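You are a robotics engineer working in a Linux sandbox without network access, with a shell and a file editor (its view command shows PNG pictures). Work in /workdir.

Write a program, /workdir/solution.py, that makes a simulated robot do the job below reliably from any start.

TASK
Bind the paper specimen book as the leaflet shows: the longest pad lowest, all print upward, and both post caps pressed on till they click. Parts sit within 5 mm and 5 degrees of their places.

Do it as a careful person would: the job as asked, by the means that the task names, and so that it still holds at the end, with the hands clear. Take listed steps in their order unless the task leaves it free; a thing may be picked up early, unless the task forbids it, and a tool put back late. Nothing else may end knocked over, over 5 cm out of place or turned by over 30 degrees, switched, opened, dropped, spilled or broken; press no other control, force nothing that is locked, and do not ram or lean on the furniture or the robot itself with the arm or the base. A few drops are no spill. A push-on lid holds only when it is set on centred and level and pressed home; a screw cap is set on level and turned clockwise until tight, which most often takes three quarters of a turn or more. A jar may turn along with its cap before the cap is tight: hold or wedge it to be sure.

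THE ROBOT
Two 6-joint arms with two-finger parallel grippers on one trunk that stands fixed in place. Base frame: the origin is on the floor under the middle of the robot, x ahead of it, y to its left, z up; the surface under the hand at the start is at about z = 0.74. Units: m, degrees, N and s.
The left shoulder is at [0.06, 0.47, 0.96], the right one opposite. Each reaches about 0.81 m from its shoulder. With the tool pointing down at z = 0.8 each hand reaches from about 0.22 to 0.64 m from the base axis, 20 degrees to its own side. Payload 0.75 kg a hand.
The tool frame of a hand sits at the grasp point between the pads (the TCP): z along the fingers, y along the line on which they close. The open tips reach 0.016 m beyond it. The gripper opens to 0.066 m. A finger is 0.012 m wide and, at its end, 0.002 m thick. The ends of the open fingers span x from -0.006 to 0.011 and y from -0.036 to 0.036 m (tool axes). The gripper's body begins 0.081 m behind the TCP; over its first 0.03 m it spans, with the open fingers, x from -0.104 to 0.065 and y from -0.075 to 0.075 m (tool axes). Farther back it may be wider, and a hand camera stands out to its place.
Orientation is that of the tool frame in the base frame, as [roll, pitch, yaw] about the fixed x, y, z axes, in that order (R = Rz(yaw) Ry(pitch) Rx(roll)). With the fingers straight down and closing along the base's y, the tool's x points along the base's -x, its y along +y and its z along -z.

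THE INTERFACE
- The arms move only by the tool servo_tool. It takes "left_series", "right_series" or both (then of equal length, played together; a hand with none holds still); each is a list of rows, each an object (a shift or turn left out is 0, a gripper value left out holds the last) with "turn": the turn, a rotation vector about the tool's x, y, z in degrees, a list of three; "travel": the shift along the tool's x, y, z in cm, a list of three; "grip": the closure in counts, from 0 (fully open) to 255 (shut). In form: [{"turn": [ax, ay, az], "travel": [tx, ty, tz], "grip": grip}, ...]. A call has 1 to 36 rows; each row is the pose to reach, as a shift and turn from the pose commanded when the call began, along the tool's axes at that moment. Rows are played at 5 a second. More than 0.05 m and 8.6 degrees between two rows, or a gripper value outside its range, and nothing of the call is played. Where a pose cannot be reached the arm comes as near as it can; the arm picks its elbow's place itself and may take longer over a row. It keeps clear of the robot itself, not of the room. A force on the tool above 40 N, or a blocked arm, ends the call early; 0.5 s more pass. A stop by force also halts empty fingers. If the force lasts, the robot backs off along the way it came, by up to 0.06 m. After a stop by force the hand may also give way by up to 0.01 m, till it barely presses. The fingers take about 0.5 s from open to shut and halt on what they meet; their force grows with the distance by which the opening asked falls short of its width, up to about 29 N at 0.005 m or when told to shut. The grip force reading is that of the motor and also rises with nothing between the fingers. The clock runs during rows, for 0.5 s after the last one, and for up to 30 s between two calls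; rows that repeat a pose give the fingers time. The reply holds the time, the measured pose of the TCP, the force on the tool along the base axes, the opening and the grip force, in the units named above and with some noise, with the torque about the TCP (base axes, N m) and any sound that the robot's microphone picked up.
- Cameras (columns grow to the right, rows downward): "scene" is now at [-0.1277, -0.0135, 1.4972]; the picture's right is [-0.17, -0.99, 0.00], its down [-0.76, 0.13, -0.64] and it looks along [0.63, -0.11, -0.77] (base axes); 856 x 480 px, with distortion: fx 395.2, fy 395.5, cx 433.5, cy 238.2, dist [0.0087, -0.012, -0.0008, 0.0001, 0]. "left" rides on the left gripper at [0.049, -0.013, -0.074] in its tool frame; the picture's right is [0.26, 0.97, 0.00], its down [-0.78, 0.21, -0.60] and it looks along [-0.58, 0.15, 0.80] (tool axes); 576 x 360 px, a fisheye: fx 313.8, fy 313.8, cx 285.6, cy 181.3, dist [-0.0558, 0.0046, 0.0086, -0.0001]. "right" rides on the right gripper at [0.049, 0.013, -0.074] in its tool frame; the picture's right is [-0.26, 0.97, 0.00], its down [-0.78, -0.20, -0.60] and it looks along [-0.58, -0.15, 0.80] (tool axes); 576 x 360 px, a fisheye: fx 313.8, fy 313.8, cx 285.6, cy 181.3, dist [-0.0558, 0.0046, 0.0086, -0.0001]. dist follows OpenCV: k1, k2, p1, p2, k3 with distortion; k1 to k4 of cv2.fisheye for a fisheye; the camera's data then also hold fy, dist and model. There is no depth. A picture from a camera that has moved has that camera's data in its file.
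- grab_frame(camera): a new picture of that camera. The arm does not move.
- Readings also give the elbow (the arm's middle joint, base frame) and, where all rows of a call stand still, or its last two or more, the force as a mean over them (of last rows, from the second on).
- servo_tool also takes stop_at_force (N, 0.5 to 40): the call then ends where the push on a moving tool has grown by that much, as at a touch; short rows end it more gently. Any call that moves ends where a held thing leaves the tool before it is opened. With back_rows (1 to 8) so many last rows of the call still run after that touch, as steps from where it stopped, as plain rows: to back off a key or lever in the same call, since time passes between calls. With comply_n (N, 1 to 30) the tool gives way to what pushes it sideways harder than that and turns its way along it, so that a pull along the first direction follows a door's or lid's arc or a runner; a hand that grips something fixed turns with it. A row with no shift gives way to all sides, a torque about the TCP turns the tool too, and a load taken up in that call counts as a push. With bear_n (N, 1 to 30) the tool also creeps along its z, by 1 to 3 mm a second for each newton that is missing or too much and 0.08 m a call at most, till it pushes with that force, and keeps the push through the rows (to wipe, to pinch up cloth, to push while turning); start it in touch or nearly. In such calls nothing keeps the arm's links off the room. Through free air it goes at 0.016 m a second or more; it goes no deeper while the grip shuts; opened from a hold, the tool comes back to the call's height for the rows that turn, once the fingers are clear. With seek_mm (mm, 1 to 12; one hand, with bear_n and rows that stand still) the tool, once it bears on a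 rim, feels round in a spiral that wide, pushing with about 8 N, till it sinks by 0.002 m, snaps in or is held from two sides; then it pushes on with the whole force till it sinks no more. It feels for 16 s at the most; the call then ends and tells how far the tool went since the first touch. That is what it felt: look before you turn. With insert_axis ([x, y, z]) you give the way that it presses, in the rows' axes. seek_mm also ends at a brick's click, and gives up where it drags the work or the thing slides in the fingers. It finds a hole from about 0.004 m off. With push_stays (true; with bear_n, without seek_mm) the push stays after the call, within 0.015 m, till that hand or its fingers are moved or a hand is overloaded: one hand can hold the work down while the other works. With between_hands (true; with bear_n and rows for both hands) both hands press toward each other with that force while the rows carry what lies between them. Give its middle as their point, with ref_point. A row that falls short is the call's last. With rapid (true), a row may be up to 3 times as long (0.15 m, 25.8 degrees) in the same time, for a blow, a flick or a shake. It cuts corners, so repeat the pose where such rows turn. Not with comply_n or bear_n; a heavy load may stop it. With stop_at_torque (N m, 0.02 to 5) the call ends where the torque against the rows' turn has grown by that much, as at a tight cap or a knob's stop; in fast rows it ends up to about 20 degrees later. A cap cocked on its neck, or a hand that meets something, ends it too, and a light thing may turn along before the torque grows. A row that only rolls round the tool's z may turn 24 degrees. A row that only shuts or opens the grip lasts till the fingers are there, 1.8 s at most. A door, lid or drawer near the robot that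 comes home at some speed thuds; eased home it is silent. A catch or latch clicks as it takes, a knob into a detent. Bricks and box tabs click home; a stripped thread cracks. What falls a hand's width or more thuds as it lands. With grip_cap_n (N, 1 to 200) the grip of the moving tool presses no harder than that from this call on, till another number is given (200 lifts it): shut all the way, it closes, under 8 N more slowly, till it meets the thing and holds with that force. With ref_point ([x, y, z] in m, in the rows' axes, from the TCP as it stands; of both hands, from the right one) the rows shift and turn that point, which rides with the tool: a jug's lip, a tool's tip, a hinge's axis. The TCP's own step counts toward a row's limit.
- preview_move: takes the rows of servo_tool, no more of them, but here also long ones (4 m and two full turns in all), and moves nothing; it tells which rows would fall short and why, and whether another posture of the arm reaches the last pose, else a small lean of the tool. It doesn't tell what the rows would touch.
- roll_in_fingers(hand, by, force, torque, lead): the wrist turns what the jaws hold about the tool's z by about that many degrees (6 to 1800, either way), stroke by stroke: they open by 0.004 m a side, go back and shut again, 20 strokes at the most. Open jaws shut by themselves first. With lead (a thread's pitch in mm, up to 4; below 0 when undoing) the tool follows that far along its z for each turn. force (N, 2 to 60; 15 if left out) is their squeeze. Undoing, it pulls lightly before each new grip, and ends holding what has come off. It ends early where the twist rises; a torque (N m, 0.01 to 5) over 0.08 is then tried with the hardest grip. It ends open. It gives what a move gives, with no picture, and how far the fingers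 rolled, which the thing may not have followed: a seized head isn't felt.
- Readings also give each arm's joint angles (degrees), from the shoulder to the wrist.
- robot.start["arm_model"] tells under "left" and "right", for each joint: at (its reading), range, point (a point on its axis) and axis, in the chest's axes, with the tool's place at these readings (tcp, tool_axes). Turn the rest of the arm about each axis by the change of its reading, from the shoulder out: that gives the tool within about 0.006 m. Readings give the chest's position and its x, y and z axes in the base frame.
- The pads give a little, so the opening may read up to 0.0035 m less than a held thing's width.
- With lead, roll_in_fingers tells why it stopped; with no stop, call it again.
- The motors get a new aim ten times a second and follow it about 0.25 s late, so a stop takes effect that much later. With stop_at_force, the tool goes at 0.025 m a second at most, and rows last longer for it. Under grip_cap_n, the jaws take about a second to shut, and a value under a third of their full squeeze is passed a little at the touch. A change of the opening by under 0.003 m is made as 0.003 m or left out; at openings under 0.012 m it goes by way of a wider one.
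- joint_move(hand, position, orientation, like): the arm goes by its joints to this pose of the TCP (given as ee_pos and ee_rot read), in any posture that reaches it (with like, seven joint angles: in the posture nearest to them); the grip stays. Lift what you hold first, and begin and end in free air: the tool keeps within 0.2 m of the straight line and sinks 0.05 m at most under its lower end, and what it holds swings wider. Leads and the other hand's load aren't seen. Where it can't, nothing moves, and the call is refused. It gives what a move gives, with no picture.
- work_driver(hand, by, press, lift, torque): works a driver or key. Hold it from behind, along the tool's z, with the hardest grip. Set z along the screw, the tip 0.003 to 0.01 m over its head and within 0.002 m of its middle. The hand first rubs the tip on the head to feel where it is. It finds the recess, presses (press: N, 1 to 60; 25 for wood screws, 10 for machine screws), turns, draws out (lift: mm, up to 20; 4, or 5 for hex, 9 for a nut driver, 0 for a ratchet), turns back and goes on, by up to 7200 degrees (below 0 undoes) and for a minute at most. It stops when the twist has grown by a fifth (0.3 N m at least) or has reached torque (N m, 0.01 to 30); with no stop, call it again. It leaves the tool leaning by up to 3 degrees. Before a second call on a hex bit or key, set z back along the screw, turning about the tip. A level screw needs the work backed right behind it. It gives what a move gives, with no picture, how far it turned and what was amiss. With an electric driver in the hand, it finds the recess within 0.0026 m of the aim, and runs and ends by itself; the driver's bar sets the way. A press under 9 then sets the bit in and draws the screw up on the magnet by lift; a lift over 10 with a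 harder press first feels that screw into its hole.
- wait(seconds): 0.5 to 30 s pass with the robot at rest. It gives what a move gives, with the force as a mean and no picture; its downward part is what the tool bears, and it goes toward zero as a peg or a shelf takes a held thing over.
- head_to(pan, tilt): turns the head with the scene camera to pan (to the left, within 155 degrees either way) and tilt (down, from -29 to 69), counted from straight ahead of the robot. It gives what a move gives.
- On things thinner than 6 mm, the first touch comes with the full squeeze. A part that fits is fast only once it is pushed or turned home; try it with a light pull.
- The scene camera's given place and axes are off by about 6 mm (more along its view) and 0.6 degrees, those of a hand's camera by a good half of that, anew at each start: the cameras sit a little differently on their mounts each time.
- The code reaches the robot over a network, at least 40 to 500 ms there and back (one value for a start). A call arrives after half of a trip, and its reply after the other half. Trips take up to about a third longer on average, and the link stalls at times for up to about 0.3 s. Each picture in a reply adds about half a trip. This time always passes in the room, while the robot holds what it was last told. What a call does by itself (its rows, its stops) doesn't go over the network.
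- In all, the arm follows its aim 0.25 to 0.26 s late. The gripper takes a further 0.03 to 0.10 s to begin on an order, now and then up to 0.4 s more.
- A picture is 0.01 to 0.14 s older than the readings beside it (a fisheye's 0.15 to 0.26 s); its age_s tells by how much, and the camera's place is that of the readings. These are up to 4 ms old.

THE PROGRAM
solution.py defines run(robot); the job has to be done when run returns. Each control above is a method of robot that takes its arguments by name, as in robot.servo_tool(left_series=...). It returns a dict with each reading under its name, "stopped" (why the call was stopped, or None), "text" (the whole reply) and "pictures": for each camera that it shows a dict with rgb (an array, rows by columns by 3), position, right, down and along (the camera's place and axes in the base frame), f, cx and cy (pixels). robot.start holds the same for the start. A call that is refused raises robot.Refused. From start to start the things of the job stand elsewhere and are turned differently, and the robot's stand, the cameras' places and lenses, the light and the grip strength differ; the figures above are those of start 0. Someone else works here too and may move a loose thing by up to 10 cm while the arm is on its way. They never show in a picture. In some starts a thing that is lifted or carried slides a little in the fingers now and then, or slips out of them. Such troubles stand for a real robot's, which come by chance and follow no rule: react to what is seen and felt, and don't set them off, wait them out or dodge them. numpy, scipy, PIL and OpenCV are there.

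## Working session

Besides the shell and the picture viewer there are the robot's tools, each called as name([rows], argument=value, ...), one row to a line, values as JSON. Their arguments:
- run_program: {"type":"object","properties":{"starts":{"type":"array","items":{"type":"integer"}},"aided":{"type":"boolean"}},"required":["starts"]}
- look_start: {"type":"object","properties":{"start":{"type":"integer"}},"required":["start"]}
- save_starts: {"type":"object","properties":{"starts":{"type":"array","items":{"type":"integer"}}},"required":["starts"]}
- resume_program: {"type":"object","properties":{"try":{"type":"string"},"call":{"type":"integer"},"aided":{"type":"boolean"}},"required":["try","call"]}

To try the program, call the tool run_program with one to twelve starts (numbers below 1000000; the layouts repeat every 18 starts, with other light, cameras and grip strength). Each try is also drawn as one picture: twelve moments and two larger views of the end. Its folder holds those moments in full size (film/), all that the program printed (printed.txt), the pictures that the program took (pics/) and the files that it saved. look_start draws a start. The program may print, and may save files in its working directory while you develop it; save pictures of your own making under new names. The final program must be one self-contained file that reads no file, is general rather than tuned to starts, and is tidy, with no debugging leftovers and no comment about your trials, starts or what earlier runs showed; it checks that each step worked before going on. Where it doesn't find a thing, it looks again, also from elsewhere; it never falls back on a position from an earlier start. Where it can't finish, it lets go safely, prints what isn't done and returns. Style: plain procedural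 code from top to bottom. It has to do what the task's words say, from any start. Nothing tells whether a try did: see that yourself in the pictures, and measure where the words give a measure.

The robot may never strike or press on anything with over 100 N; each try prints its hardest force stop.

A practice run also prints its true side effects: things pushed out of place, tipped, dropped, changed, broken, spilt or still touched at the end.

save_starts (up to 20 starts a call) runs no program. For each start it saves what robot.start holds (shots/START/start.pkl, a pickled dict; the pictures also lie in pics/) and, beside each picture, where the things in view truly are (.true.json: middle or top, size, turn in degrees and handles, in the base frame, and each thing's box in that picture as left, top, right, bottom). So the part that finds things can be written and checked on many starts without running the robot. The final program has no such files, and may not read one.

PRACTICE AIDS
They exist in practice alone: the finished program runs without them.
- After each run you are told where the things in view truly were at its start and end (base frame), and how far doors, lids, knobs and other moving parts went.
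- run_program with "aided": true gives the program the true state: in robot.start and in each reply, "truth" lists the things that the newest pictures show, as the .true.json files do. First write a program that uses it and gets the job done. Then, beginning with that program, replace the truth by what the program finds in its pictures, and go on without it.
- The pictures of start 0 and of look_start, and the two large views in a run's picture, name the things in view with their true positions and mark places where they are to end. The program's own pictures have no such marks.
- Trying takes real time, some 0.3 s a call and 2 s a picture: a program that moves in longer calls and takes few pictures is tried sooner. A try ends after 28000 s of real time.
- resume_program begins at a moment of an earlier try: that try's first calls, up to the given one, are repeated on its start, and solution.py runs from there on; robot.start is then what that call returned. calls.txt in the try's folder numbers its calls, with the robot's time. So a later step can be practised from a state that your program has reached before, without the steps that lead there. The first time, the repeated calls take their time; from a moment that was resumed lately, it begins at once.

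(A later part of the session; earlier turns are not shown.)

View /workdir/m0.png

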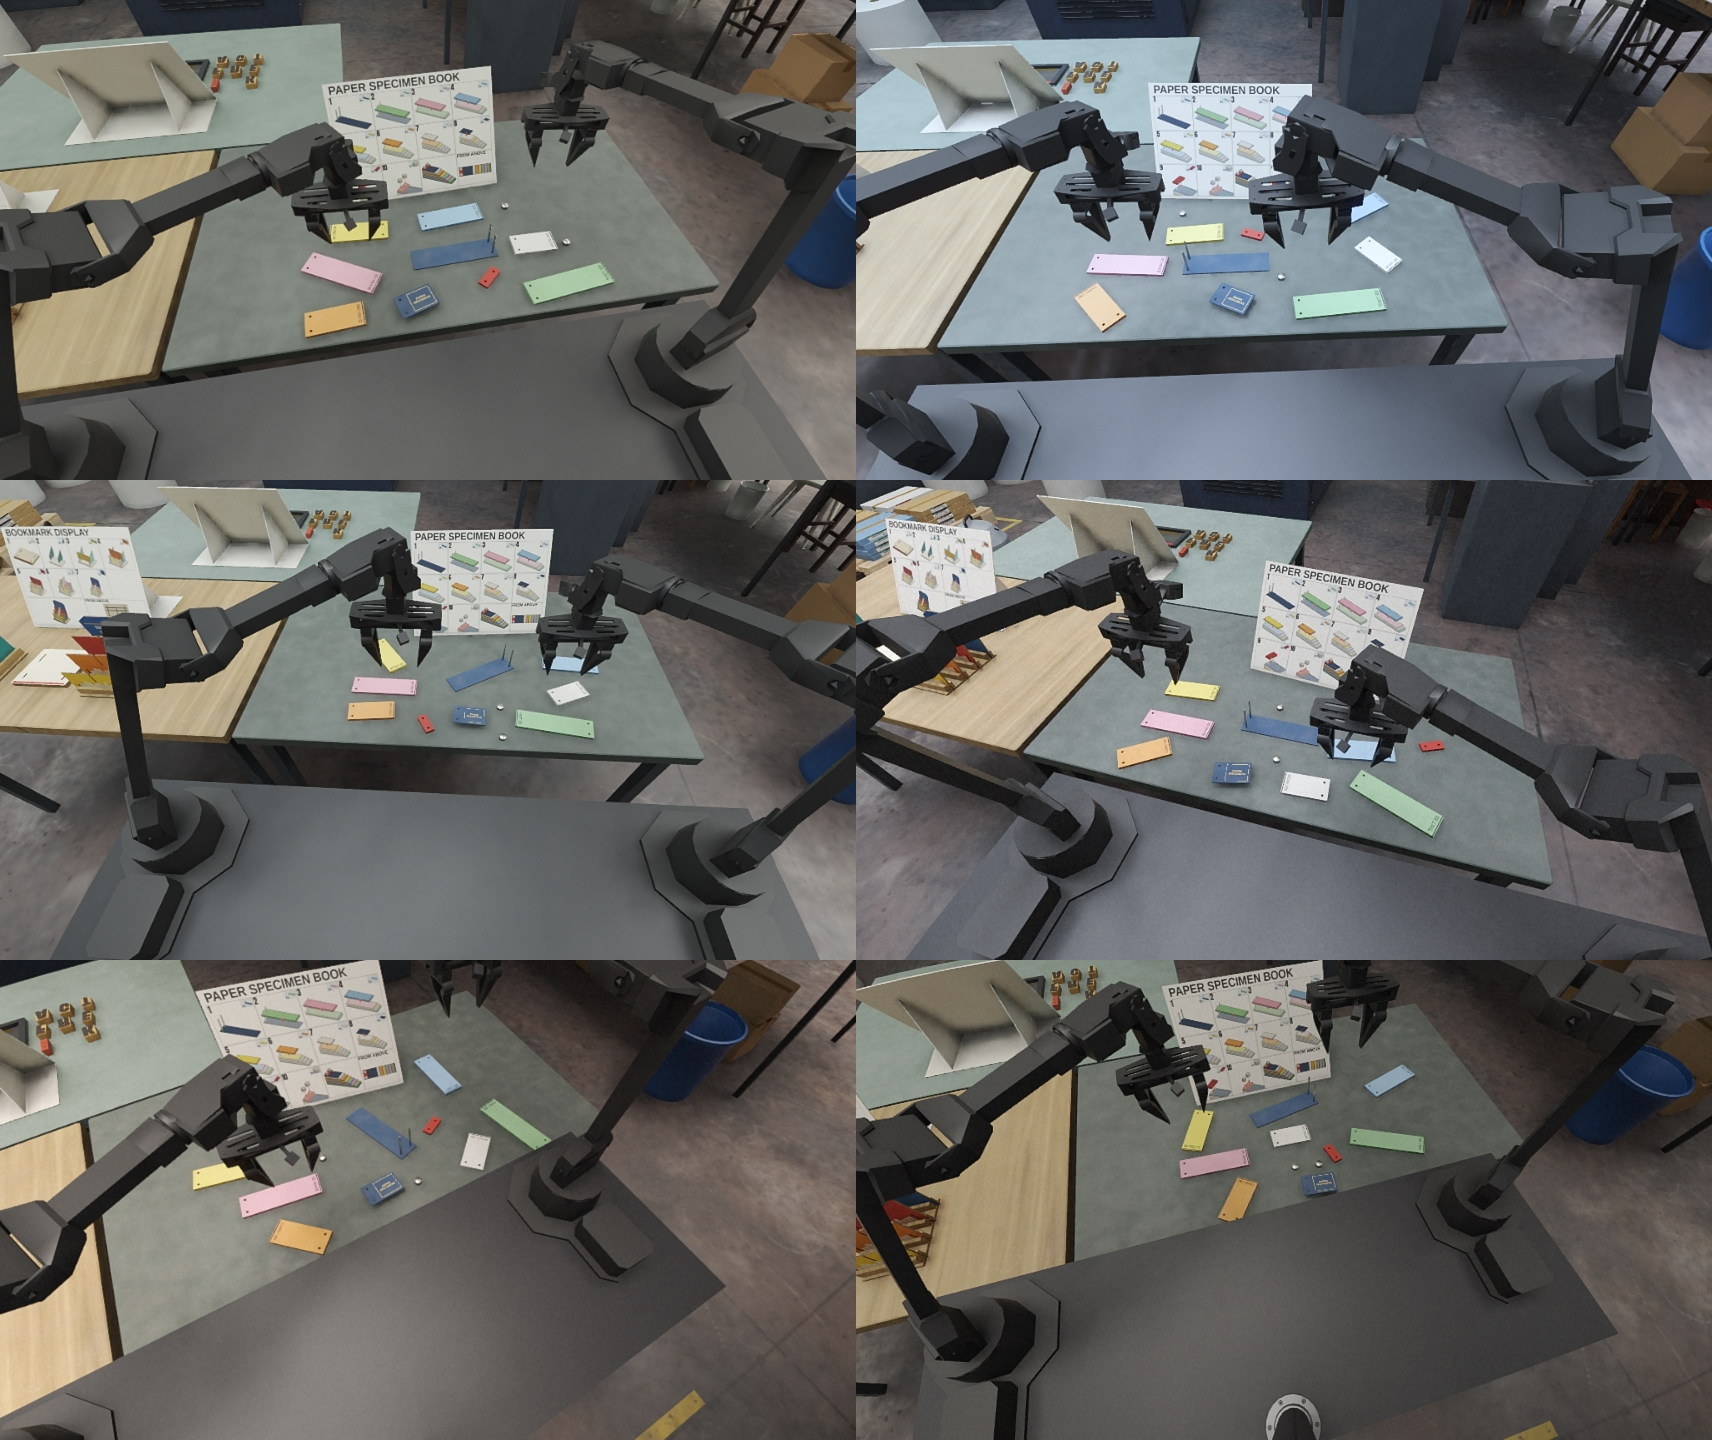

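View /workdir/m1.png

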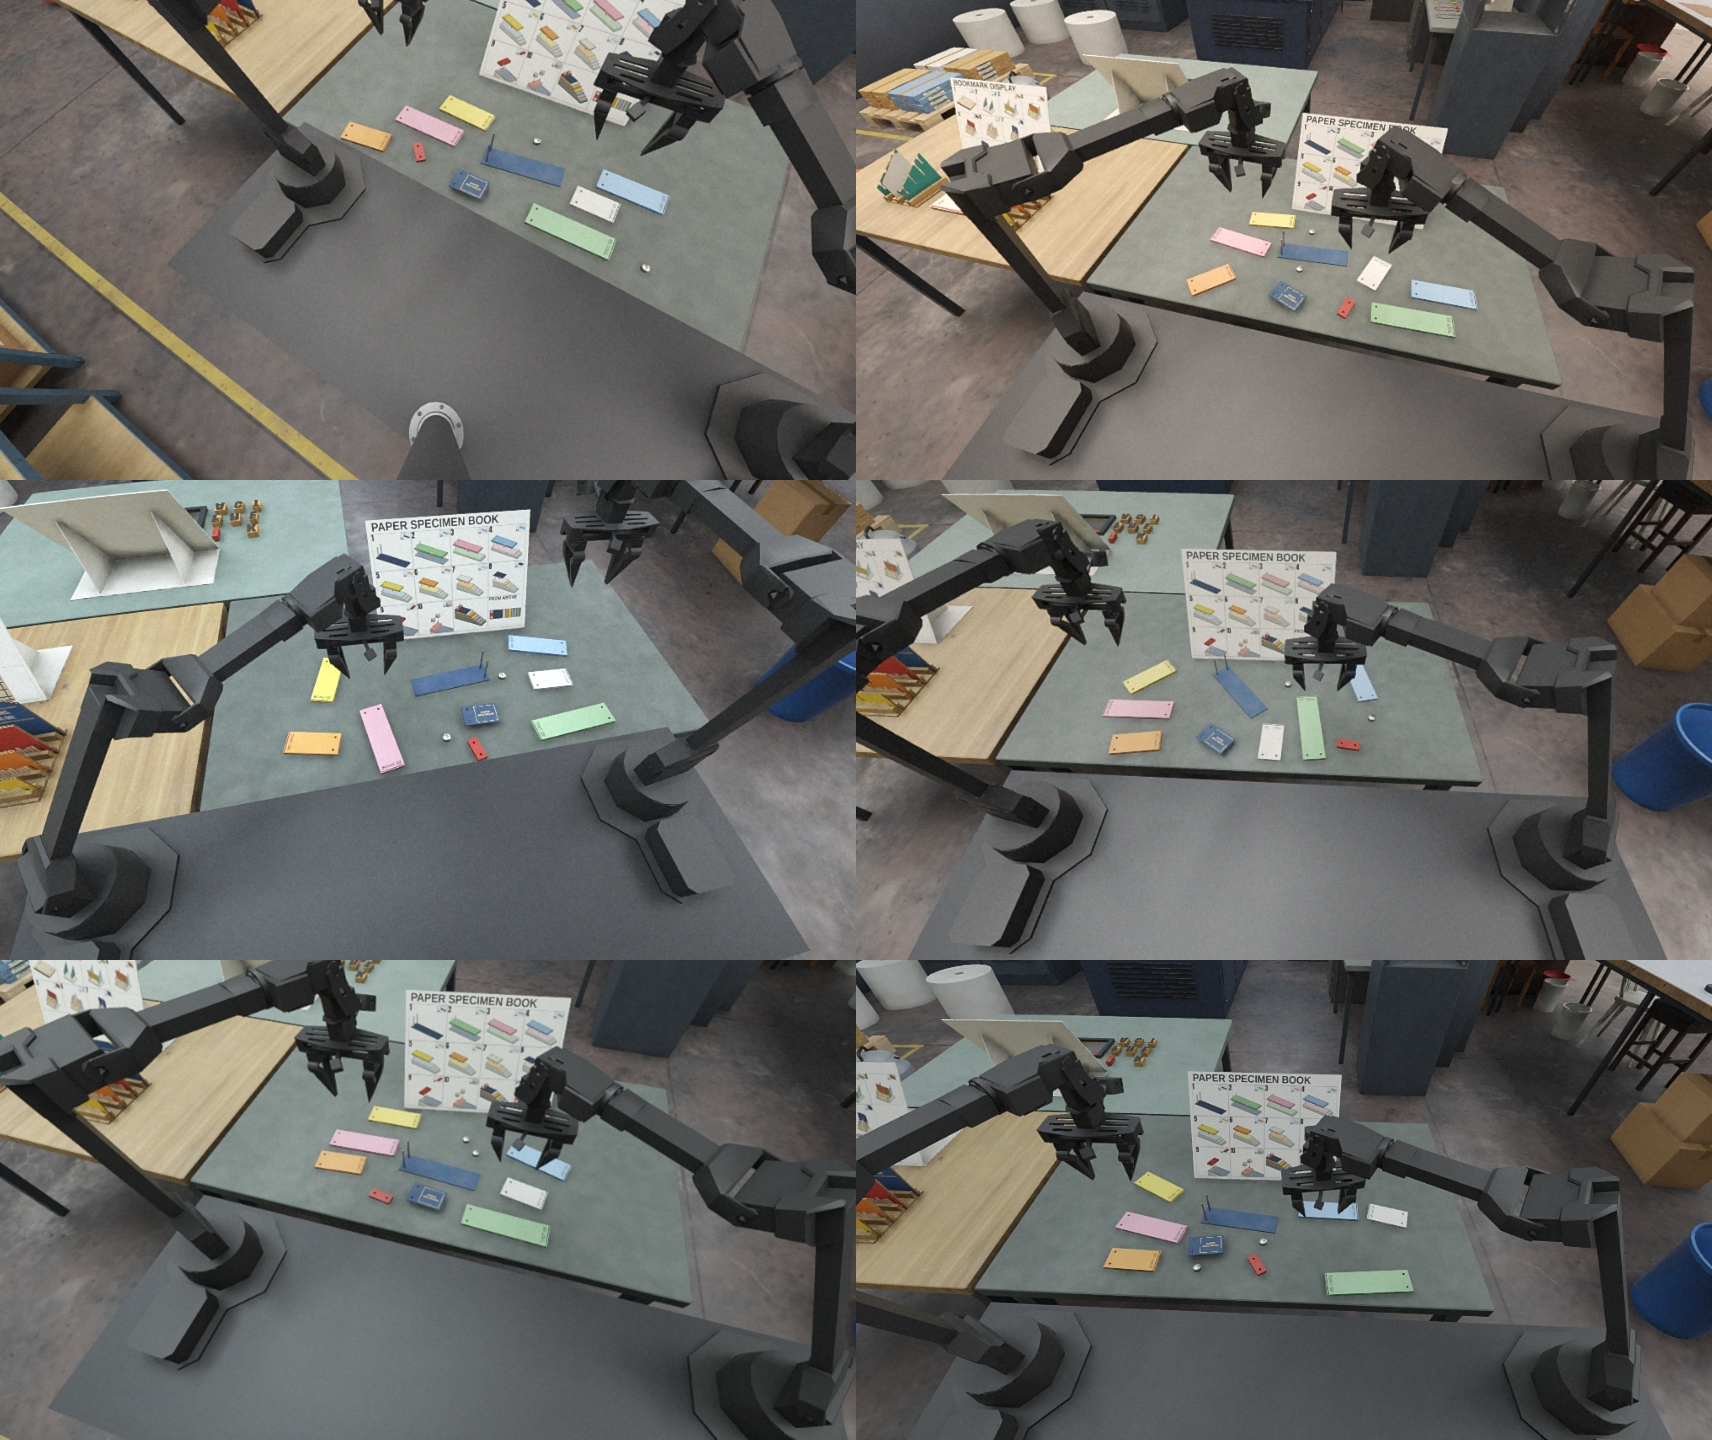

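View /workdir/m2.png

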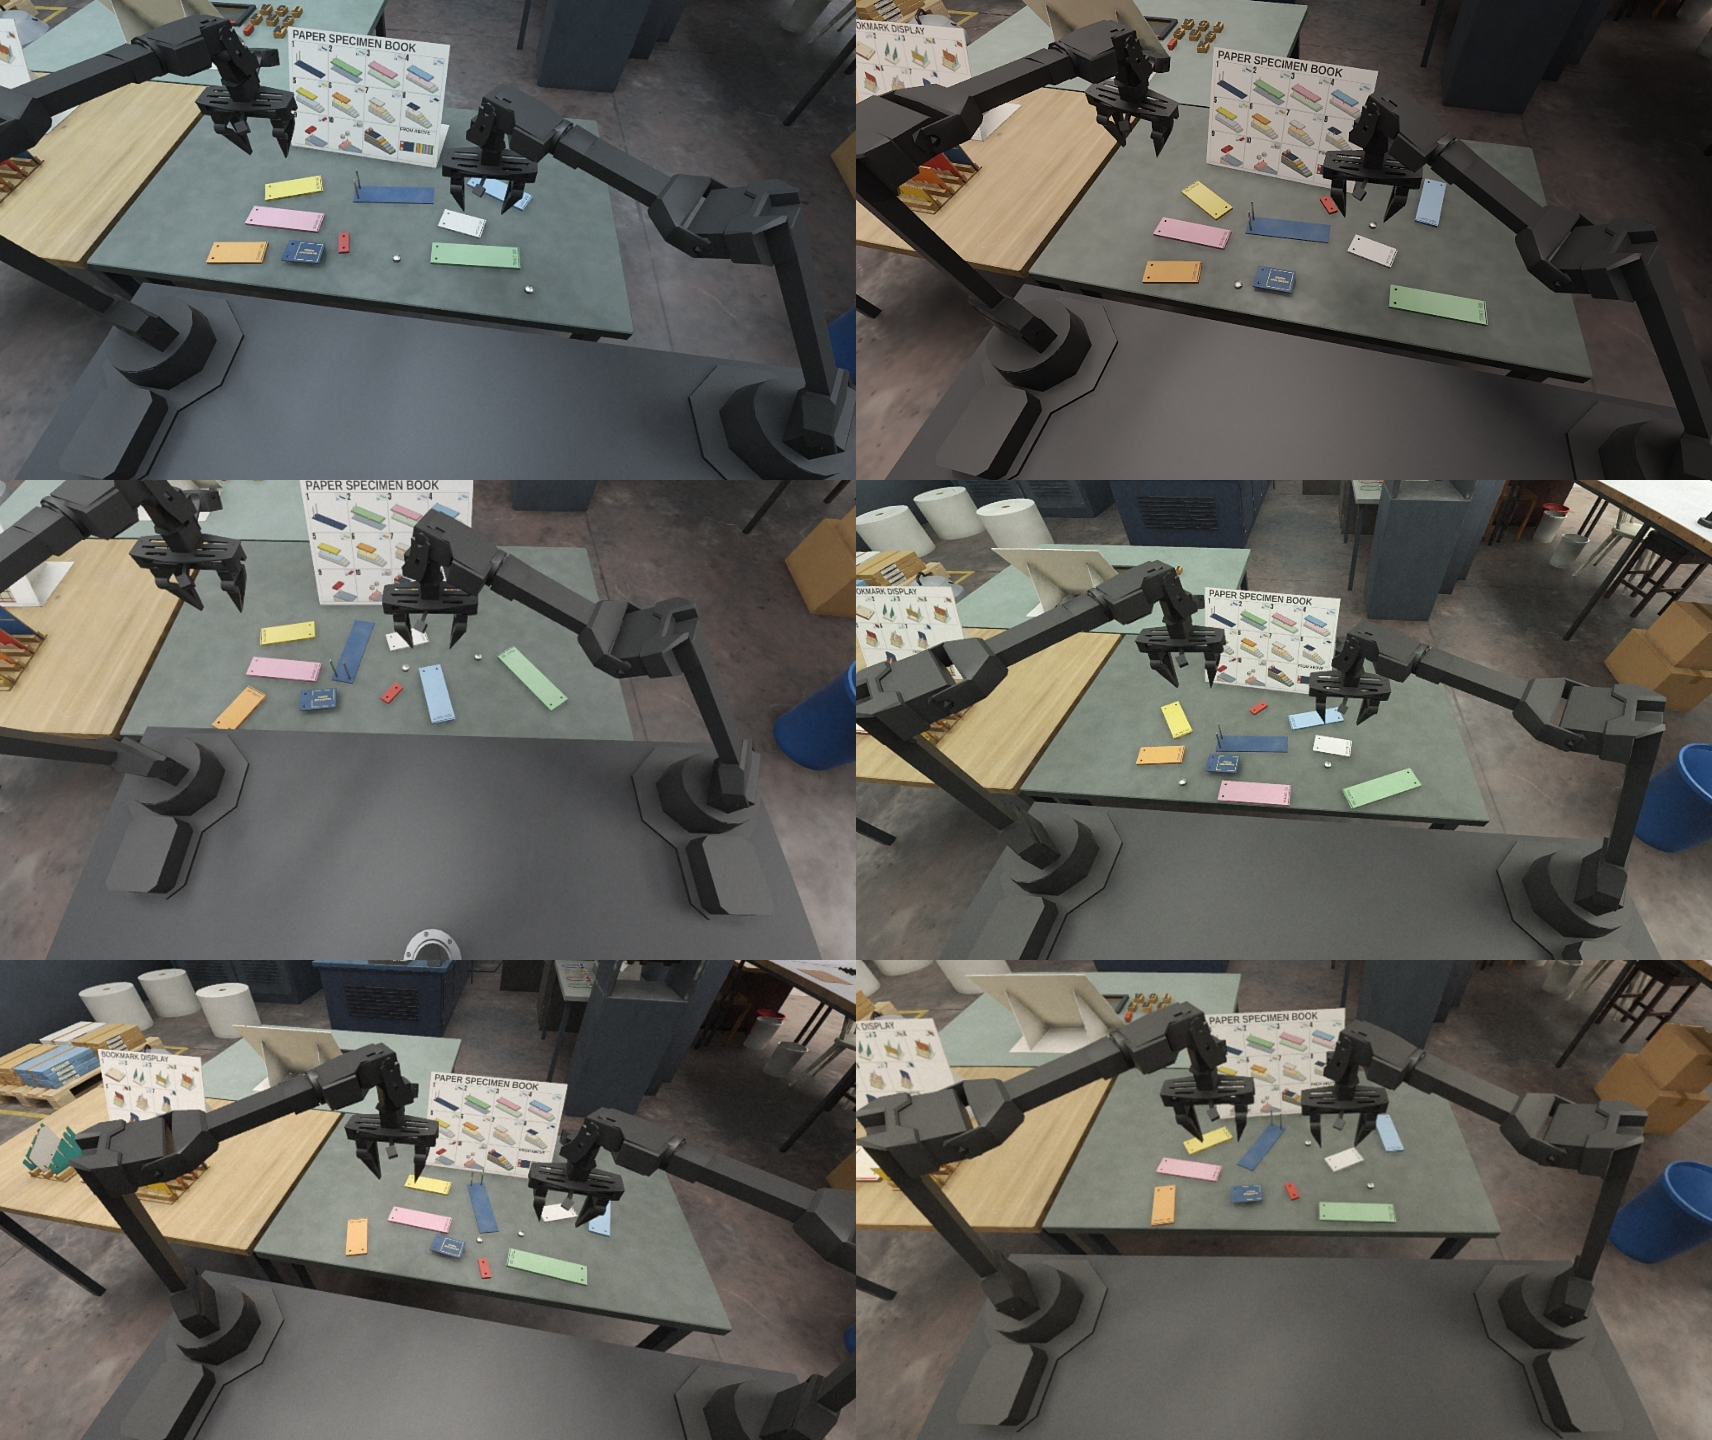

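```bash
mkdir -p /workdir/dev; cd /workdir; cat > dev/base.py <<'EOF'
import numpy as np, cv2, pickle, time
from scipy.spatial.transform import Rotation as Rot

def pose_of(r, h):
    return np.array(r[h + '_ee_pos'], float), Rot.from_euler('xyz', r[h + '_ee_rot'], degrees=True).as_matrix()

def down(yaw, pitch=0.0):
    """tool z down, tool -x toward yaw; pitch>0 swings the fingers toward -x(tool)"""
    R0 = np.array([[-1., 0, 0], [0, 1, 0], [0, 0, -1]])
    return Rot.from_euler('z', yaw, degrees=True).as_matrix() @ R0 @ Rot.from_euler('y', -pitch, degrees=True).as_matrix()

class Arm:
    def __init__(s, robot, h):
        s.robot, s.h = robot, h
        s.r = robot.start
        s.cp, s.cR = pose_of(s.r, h)
    def rows(s, p, R, step=0.04, astep=7.5, grip=None, hold=0):
        d = s.cR.T @ (np.array(p) - s.cp)
        rv = Rot.from_matrix(s.cR.T @ R).as_rotvec(degrees=True)
        n = int(max(1, np.ceil(np.linalg.norm(d) / step), np.ceil(np.linalg.norm(rv) / astep)))
        rows = [dict(turn=list(map(float, rv * i / n)), travel=list(map(float, d * 100 * i / n))) for i in range(1, n + 1)]
        rows += [dict(rows[-1])] * hold
        if grip is not None:
            for r in rows: r['grip'] = grip
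        return rows
    def go(s, p, R, step=0.04, astep=7.5, grip=None, hold=1, **kw):
        rows = s.rows(p, R, step, astep, grip, hold)
        t = time.time()
        s.r = s.robot.servo_tool(**{s.h + '_series': rows}, **kw)
        s.cp, s.cR = np.array(p, float), R
        mp, mR = pose_of(s.r, s.h)
        print(s.h, 'go', np.round(p, 4), 'err', np.round((mp - s.cp) * 1000, 1), np.round(Rot.from_matrix(mR @ R.T).as_rotvec(degrees=True), 1), 'F', s.r[s.h + '_contact_force'], 'open', s.r[s.h + '_opening'], s.r['stopped'], 'clock', s.r['clock'], 'pics', list(s.r.get('pictures', {})))
        return s.r
EOF
cat dev/base.py > solution.py; cat >> solution.py <<'EOF'

def run(robot):
    print([t for t in robot.start['truth']] if 'truth' in robot.start else None)
    L, R = Arm(robot, 'left'), Arm(robot, 'right')
    r = L.go([0.35, 0.35, 0.98], down(0))
    print(r['text']); print(r.keys())
    log = []
    def shot(h):
        r = robot.grab_frame(camera=h); log.append(r); return r
    R.go([0.50, -0.20, 0.93], down(0, 30)); r = shot('right'); print(r['text']); print(r.keys())
    R.go([0.56, -0.08, 0.93], down(0, 30)); shot('right')
    R.go([0.56, -0.22, 0.90], down(0, 30)); shot('right')
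    R.go([0.56, -0.22, 0.84], down(0, 30)); shot('right')
    R.go([0.56, -0.12, 0.84], down(0, 30)); shot('right')
    R.go([0.44, -0.26, 0.87], down(0)); shot('right')
    R.go([0.43, -0.26, 0.84], down(90)); shot('right')
    R.go([0.43, -0.33, 0.80], down(90)); shot('right')
    R.go([0.423, -0.446, 0.79], down(90)); shot('right')
    R.go([0.423, -0.446, 0.77], down(0)); shot('right')
    R.go([0.354, -0.234, 0.80], down(43)); shot('right')
    R.go([0.315, -0.061, 0.80], down(108)); shot('right')
    R.go([0.315, -0.33, 0.80], down(97)); shot('right')
    shot('scene')
    pickle.dump(log, open('log0.pkl', 'wb'))
EOF
```

```text
(no output)
```

run_program(starts=[0], aided=true)

```text
start 0: the program ran to its end; ended at 29 s after 28 calls; force stops 0; side effects: none; picture: runs/003_start0/film.png
truly, at the start (base frame, m): back board middle [0.436, -0.169, 0.775], turned 92.0 degrees; green paper pad middle [0.309, -0.407, 0.744], turned -83.0 degrees; pink paper pad middle [0.423, 0.098, 0.744], turned -119.0 degrees; blue paper pad middle [0.553, -0.182, 0.744], turned -85.0 degrees; yellow paper pad middle [0.541, 0.052, 0.744], turned 86.0 degrees; orange paper pad middle [0.305, 0.114, 0.744], turned -86.0 degrees; white paper pad middle [0.434, -0.365, 0.744], turned -91.0 degrees; front cover middle [0.315, -0.061, 0.753], turned -72.0 degrees; spine bar middle [0.354, -0.234, 0.744], turned -137.0 degrees; post cap middle [0.423, -0.446, 0.746], turned -64.0 degrees; post cap middle [0.567, -0.332, 0.746], turned -6.0 degrees; specimen book leaflet middle [0.744, -0.121, 0.873], turned -87.0 degrees
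truly, at the end (base frame, m): back board middle [0.436, -0.169, 0.775], turned 92.0 degrees; green paper pad middle [0.309, -0.407, 0.744], turned -83.0 degrees; pink paper pad middle [0.423, 0.098, 0.744], turned -119.0 degrees; blue paper pad middle [0.553, -0.182, 0.744], turned -85.0 degrees; yellow paper pad middle [0.541, 0.052, 0.744], turned 86.0 degrees; orange paper pad middle [0.305, 0.114, 0.744], turned -86.0 degrees; white paper pad middle [0.434, -0.365, 0.744], turned -91.0 degrees; front cover middle [0.315, -0.061, 0.753], turned -72.0 degrees; spine bar middle [0.354, -0.234, 0.744], turned -137.0 degrees; post cap middle [0.423, -0.446, 0.746], turned -64.0 degrees; post cap middle [0.567, -0.332, 0.746], turned -6.0 degrees; cover rest middle [0.315, -0.061, 0.746], turned -72.0 degrees
 -2.3]
right_wrist_torque: [0.14, -0.27, -0.01]
right_opening: 0.066
right_finger_force: 0.0
right_joint angles: [16.4, 9.8, 0.0, 89.6, -0.1, 81.4, 16.3]
right_elbow: [0.1649, -0.4391, 1.246]
left joints allow a turn about the tool's z of: [190.0, -150.0]
chest position: [-0.0, -0.0, 0.9601]
chest axes: [[1.0, 0.0, 0.0], [0.0, 1.0, 0.0], [0.0, 0.0, 1.0]]
head pan, tilt: [-9.7, 50.3]
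dict_keys(['stopped', 'text', 'clock', 'left_ee_pos', 'left_ee_rot', 'left_contact_force', 'left_wrist_torque', 'left_opening', 'left_finger_force', 'left_joint angles', 'left_elbow', 'right_ee_pos', 'right_ee_rot', 'right_contact_force', 'right_wrist_torque', 'right_opening', 'right_finger_force', 'right_joint angles', 'right_elbow', "left joints allow a turn about the tool's z of", 'chest position', 'chest axes', 'head pan, tilt', 'truth', 'pictures'])
right go [ 0.5  -0.2   0.93] err [-2.2 -2.1  2.8] [-0.4 -0.  -0.2] F [-9.3, -7.8, 0.5] open 0.066 None clock 4.2 pics []
taken
dict_keys(['stopped', 'text', 'taken', 'truth', 'pictures'])
right go [ 0.56 -0.08  0.93] err [ 0.8 -2.1  0.4] [-0.4 -0.3 -0.2] F [-16.1, -16.4, -3.4] open 0.066 None clock 5.8 pics []
right go [ 0.56 -0.22  0.9 ] err [ -0.7  -0.7 -14.4] [-1.1  1.2 -0. ] F [13.1, 10.0, -3.5] open 0.066 None clock 7.5 pics []
right go [ 0.56 -0.22  0.84] err [2.8 1.6 7.6] [ 0.1 -0.5 -0. ] F [2.1, 1.8, 5.2] open 0.066 None clock 8.8 pics []
right go [ 0.56 -0.12  0.84] err [-0.2 -2.3  2.1] [-0.4 -0.3  0.1] F [-13.4, -11.7, 1.5] open 0.066 None clock 10.3 pics []
right go [ 0.44 -0.26  0.87] err [-0.3 -0.4 -9.3] [-0.5  0.4  0.3] F [11.7, 6.5, -4.0] open 0.066 None clock 12.2 pics []
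right go [ 0.43 -0.26  0.84] err [ 3.6 -0.8  4.8] [ 0.1 -0.6 -0.3] F [1.7, 1.2, 4.3] open 0.066 None clock 15.4 pics []
right go [ 0.43 -0.33  0.8 ] err [4.6 2.1 5.2] [ 0.3 -0.9 -0. ] F [2.7, 1.6, 4.5] open 0.066 None clock 17.0 pics []
right go [ 0.423 -0.446  0.79 ] err [-1.2  0.4 -7.6] [0.2 0.9 0.1] F [10.8, 2.0, -5.8] open 0.066 None clock 18.4 pics []
right go [ 0.423 -0.446  0.77 ] err [4.4 0.9 6. ] [ 0.2 -0.9  0.3] F [1.2, -0.2, 3.9] open 0.066 None clock 21.7 pics []
right go [ 0.354 -0.234  0.8  ] err [ 1.2 -3.8 -1.4] [-0.5 -0.2 -0.3] F [-5.9, -4.7, -0.5] open 0.066 None clock 23.9 pics []
right go [ 0.315 -0.061  0.8  ] err [ 3.5 -4.1  0.1] [-0.4 -0.6  0. ] F [-8.1, -12.0, 2.0] open 0.066 None clock 26.6 pics []
right go [ 0.315 -0.33   0.8  ] err [ 0.3  1.8 -3.1] [-0.3  0.4  0.3] F [8.6, 5.6, -4.2] open 0.066 None clock 28.9 pics []
```

```bash
cd /workdir; ls -R runs/003_start0 | head -70; head -c 5000 runs/003_start0/printed.txt; cat runs/003_start0/calls.txt | cut -c1-200 | head
```

```text
runs/003_start0:
calls.txt
film
film.png
log0.pkl
pics
printed.txt
solution.py

runs/003_start0/film:
00_0s.png
01_6s.png
02_6s.png
03_12s.png
04_18s.png
05_18s.png
06_24s.png
07_24s.png
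08_29s.png
09_29s.png
10_29s.png
11_29s.png

runs/003_start0/pics:
000_left.json
000_left.png
000_right.json
000_right.png
000_scene.json
000_scene.png
003_right.json
003_right.png
006_right.json
006_right.png
008_right.json
008_right.png
010_right.json
010_right.png
012_right.json
012_right.png
015_right.json
015_right.png
017_right.json
017_right.png
019_right.json
019_right.png
022_right.json
022_right.png
024_right.json
024_right.png
027_right.json
027_right.png
029_right.json
029_right.png
031_right.json
031_right.png
033_scene.json
033_scene.png
[{'name': 'back board', 'centre': [0.436, -0.169, 0.775], 'size': [0.204, 0.056, 0.07], 'yaw': 92.0, 'tilt': 0, 'foot_top_z': [0.74, 0.81]}, {'name': 'green paper pad', 'centre': [0.309, -0.407, 0.744], 'size': [0.2, 0.056, 0.008], 'yaw': -83.0, 'tilt': 0, 'foot_top_z': [0.74, 0.748]}, {'name': 'pink paper pad', 'centre': [0.423, 0.098, 0.744], 'size': [0.181, 0.056, 0.008], 'yaw': -119.0, 'tilt': 0, 'foot_top_z': [0.74, 0.748]}, {'name': 'blue paper pad', 'centre': [0.553, -0.182, 0.744], 'size': [0.162, 0.056, 0.008], 'yaw': -85.0, 'tilt': 0, 'foot_top_z': [0.74, 0.748]}, {'name': 'yellow paper pad', 'centre': [0.541, 0.052, 0.744], 'size': [0.143, 0.056, 0.008], 'yaw': 86.0, 'tilt': 0, 'foot_top_z': [0.74, 0.748]}, {'name': 'orange paper pad', 'centre': [0.305, 0.114, 0.744], 'size': [0.124, 0.056, 0.008], 'yaw': -86.0, 'tilt': 0, 'foot_top_z': [0.74, 0.748]}, {'name': 'white paper pad', 'centre': [0.434, -0.365, 0.744], 'size': [0.105, 0.056, 0.008], 'yaw': -91.0, 'tilt': 0, 'foot_top_z': [0.74, 0.748]}, {'name': 'front cover', 'centre': [0.315, -0.061, 0.753], 'size': [0.086, 0.056, 0.003], 'yaw': -72.0, 'tilt': 0, 'foot_top_z': [0.752, 0.755]}, {'name': 'spine bar', 'centre': [0.354, -0.234, 0.744], 'size': [0.024, 0.056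, 0.008], 'yaw': -137.0, 'tilt': 0, 'foot_top_z': [0.74, 0.748]}, {'name': 'post cap', 'centre': [0.423, -0.446, 0.746], 'size': [0.018, 0.018, 0.012], 'yaw': -64.0, 'tilt': 0, 'foot_top_z': [0.74, 0.752]}, {'name': 'post cap', 'centre': [0.567, -0.332, 0.746], 'size': [0.018, 0.018, 0.012], 'yaw': -6.0, 'tilt': 0, 'foot_top_z': [0.74, 0.752]}, {'name': 'specimen book leaflet', 'centre': [0.744, -0.121, 0.873], 'size': [0.42, 0.193, 0.265], 'yaw': -87.0, 'tilt': 0, 'foot_top_z': [0.74, 1.005]}]
left go [0.35 0.35 0.98] err [-0.1 -1.4 -4.2] [-0.2  0.9  0. ] F [12.8, -5.8, 2.5] open 0.066 None clock 2.4 pics []
clock: 2.4
left_ee_pos: [0.3499, 0.3486, 0.9758]
left_ee_rot: [-179.8, -0.9, -180.0]
left_contact_force: [12.8, -5.8, 2.5]
left_wrist_torque: [0.21, 0.2, 0.03]
left_opening: 0.066
left_finger_force: 0.0
left_joint angles: [22.4, -5.5, 0.0, 112.7, 0.5, 73.6, 22.2]
left_elbow: [0.0882, 0.4578, 1.2639]
right_ee_pos: [0.4466, -0.3568, 0.997]
right_ee_rot: [-179.7, -0.7, -180.0]
right_contact_force: [-2.9, -0.8, -2.3]
right_wrist_torque: [0.14, -0.27, -0.01]
right_opening: 0.066
right_finger_force: 0.0
right_joint angles: [16.4, 9.8, 0.0, 89.6, -0.1, 81.4, 16.3]
right_elbow: [0.1649, -0.4391, 1.246]
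left joints allow a turn about the tool's z of: [190.0, -150.0]
chest position: [-0.0, -0.0, 0.9601]
chest axes: [[1.0, 0.0, 0.0], [0.0, 1.0, 0.0], [0.0, 0.0, 1.0]]
head pan, tilt: [-9.7, 50.3]
dict_keys(['stopped', 'text', 'clock', 'left_ee_pos', 'left_ee_rot', 'left_contact_force', 'left_wrist_torque', 'left_opening', 'left_finger_force', 'left_joint angles', 'left_elbow', 'right_ee_pos', 'right_ee_rot', 'right_contact_force', 'right_wrist_torque', 'right_opening', 'right_finger_force', 'right_joint angles', 'right_elbow', "left joints allow a turn about the tool's z of", 'chest position', 'chest axes', 'head pan, tilt', 'truth', 'pictures'])
right go [ 0.5  -0.2   0.93] err [-2.2 -2.1  2.8] [-0.4 -0.  -0.2] F [-9.3, -7.8, 0.5] open 0.066 None clock 4.2 pics []
taken
dict_keys(['stopped', 'text', 'taken', 'truth', 'pictures'])
right go [ 0.56 -0.08  0.93] err [ 0.8 -2.1  0.4] [-0.4 -0.3 -0.2] F [-16.1, -16.4, -3.4] open 0.066 None clock 5.8 pics []
right go [ 0.56 -0.22  0.9 ] err [ -0.7  -0.7 -14.4] [-1.1  1.2 -0. ] F [13.1, 10.0, -3.5] open 0.066 None clock 7.5 pics []
right go [ 0.56 -0.22  0.84] err [2.8 1.6 7.6] [ 0.1 -0.5 -0. ] F [2.1, 1.8, 5.2] open 0.066 None clock 8.8 pics []
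right go [ 0.56 -0.12  0.84] err [-0.2 -2.3  2.1] [-0.4 -0.3  0.1] F [-13.4, -11.7, 1.5] open 0.066 None clock 10.3 pics []
right go [ 0.44 -0.26  0.87] err [-0.3 -0.4 -9.3] [-0.5  0.4  0.3] F [11.7, 6.5, -4.0] open 0.066 None clock 12.2 pics []
right go [ 0.43 -0.26  0.84] err [ 3.6 -0.8  4.8] [ 0.1 -0.6 -0.3] F [1.7, 1.2, 4.3] open 0.066 None clock 15.4 pics []
right go [ 0.43 -0.33  0.8 ] err [4.6 2.1 5.2] [ 0.3 -0.9 -0. ] F [2.7, 1.6, 4.5] open 0.066 None clock 17.0 pics []
right go [ 0.423 -0.446  0.79 ] err [-1.2  0.4 -7.6] [0.2 0.9 0.1] F [10.8, 2.0, -5.8] open 0.066 None clock 18.4 pics []
right go [ 0.423 -0.446  0.77 ] err [4.4 0.9 6. ] [ 0.2 -0.9  0.3] F [1.2, -0.2, 3.9] open 0.066 None clock 21.7 pics []
right go [ 0.354 -0.234  0.8  ] err [ 1.2 -3.8 -1.4] [-0.5 -0.2 -0.3] F [-5.9, -4.7, -0.5] open 0.066 None clock 23.9 pics []
right go [ 0.315 -0.061  0.8  ] err [ 3.5 -4.1  0.1] [-0.4 -0.6  0. ] F [-8.1, -12.0, 2.0] open 0.066 None clock 26.6 pics []
right go [ 0.315 -0.33   0.8  ] err [ 0.3  1.8 -3.1] [-0.3  0.4  0.3] F [8.6, 5.6, -4.2] open 0.066 None clock 28.9 pics []
1 2.4 s servo_tool
2 4.2 s servo_tool
3 4.2 s grab_frame
4 5.8 s servo_tool
5 5.9 s grab_frame
6 7.5 s servo_tool
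7 7.6 s grab_frame
8 8.8 s servo_tool
9 8.9 s grab_frame
10 10.3 s servo_tool
```

```bash
cd /workdir; cat > dev/mont.py <<'EOF'
import sys,cv2,numpy as np
# usage: mont.py out cols scale files...
out,cols,sc=sys.argv[1],int(sys.argv[2]),float(sys.argv[3])
ims=[]
for f in sys.argv[4:]:
    im=cv2.imread(f); im=cv2.resize(im,None,fx=sc,fy=sc,interpolation=cv2.INTER_CUBIC if sc>1 else cv2.INTER_AREA)
    cv2.putText(im,f.split('/')[-1],(4,14),0,0.5,(0,255,255),1); ims.append(im)
H=max(i.shape[0] for i in ims);W=max(i.shape[1] for i in ims)
ims=[cv2.copyMakeBorder(i,0,H-i.shape[0],0,W-i.shape[1],0) for i in ims]
while len(ims)%cols: ims.append(np.zeros_like(ims[0]))
cv2.imwrite(out,np.vstack([np.hstack(ims[i:i+cols]) for i in range(0,len(ims),cols)]))
EOF
python3 -c "
import cv2,numpy as np
P='runs/003_start0/pics/'
ims=[cv2.resize(cv2.rotate(cv2.imread(P+f'{n:03d}_right.png'),cv2.ROTATE_180),None,fx=1.5,fy=1.5,interpolation=cv2.INTER_CUBIC) for n in (3,6,10,12)]
cv2.imwrite('v.png',np.vstack([np.hstack(ims[:2]),np.hstack(ims[2:])]))
"; P=runs/003_start0/pics; python3 dev/mont.py v2.png 2 1.4 $P/015_right.png $P/017_right.png $P/019_right.png $P/022_right.png $P/024_right.png $P/027_right.png $P/029_right.png $P/031_right.png
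```

```text
(no output)
```

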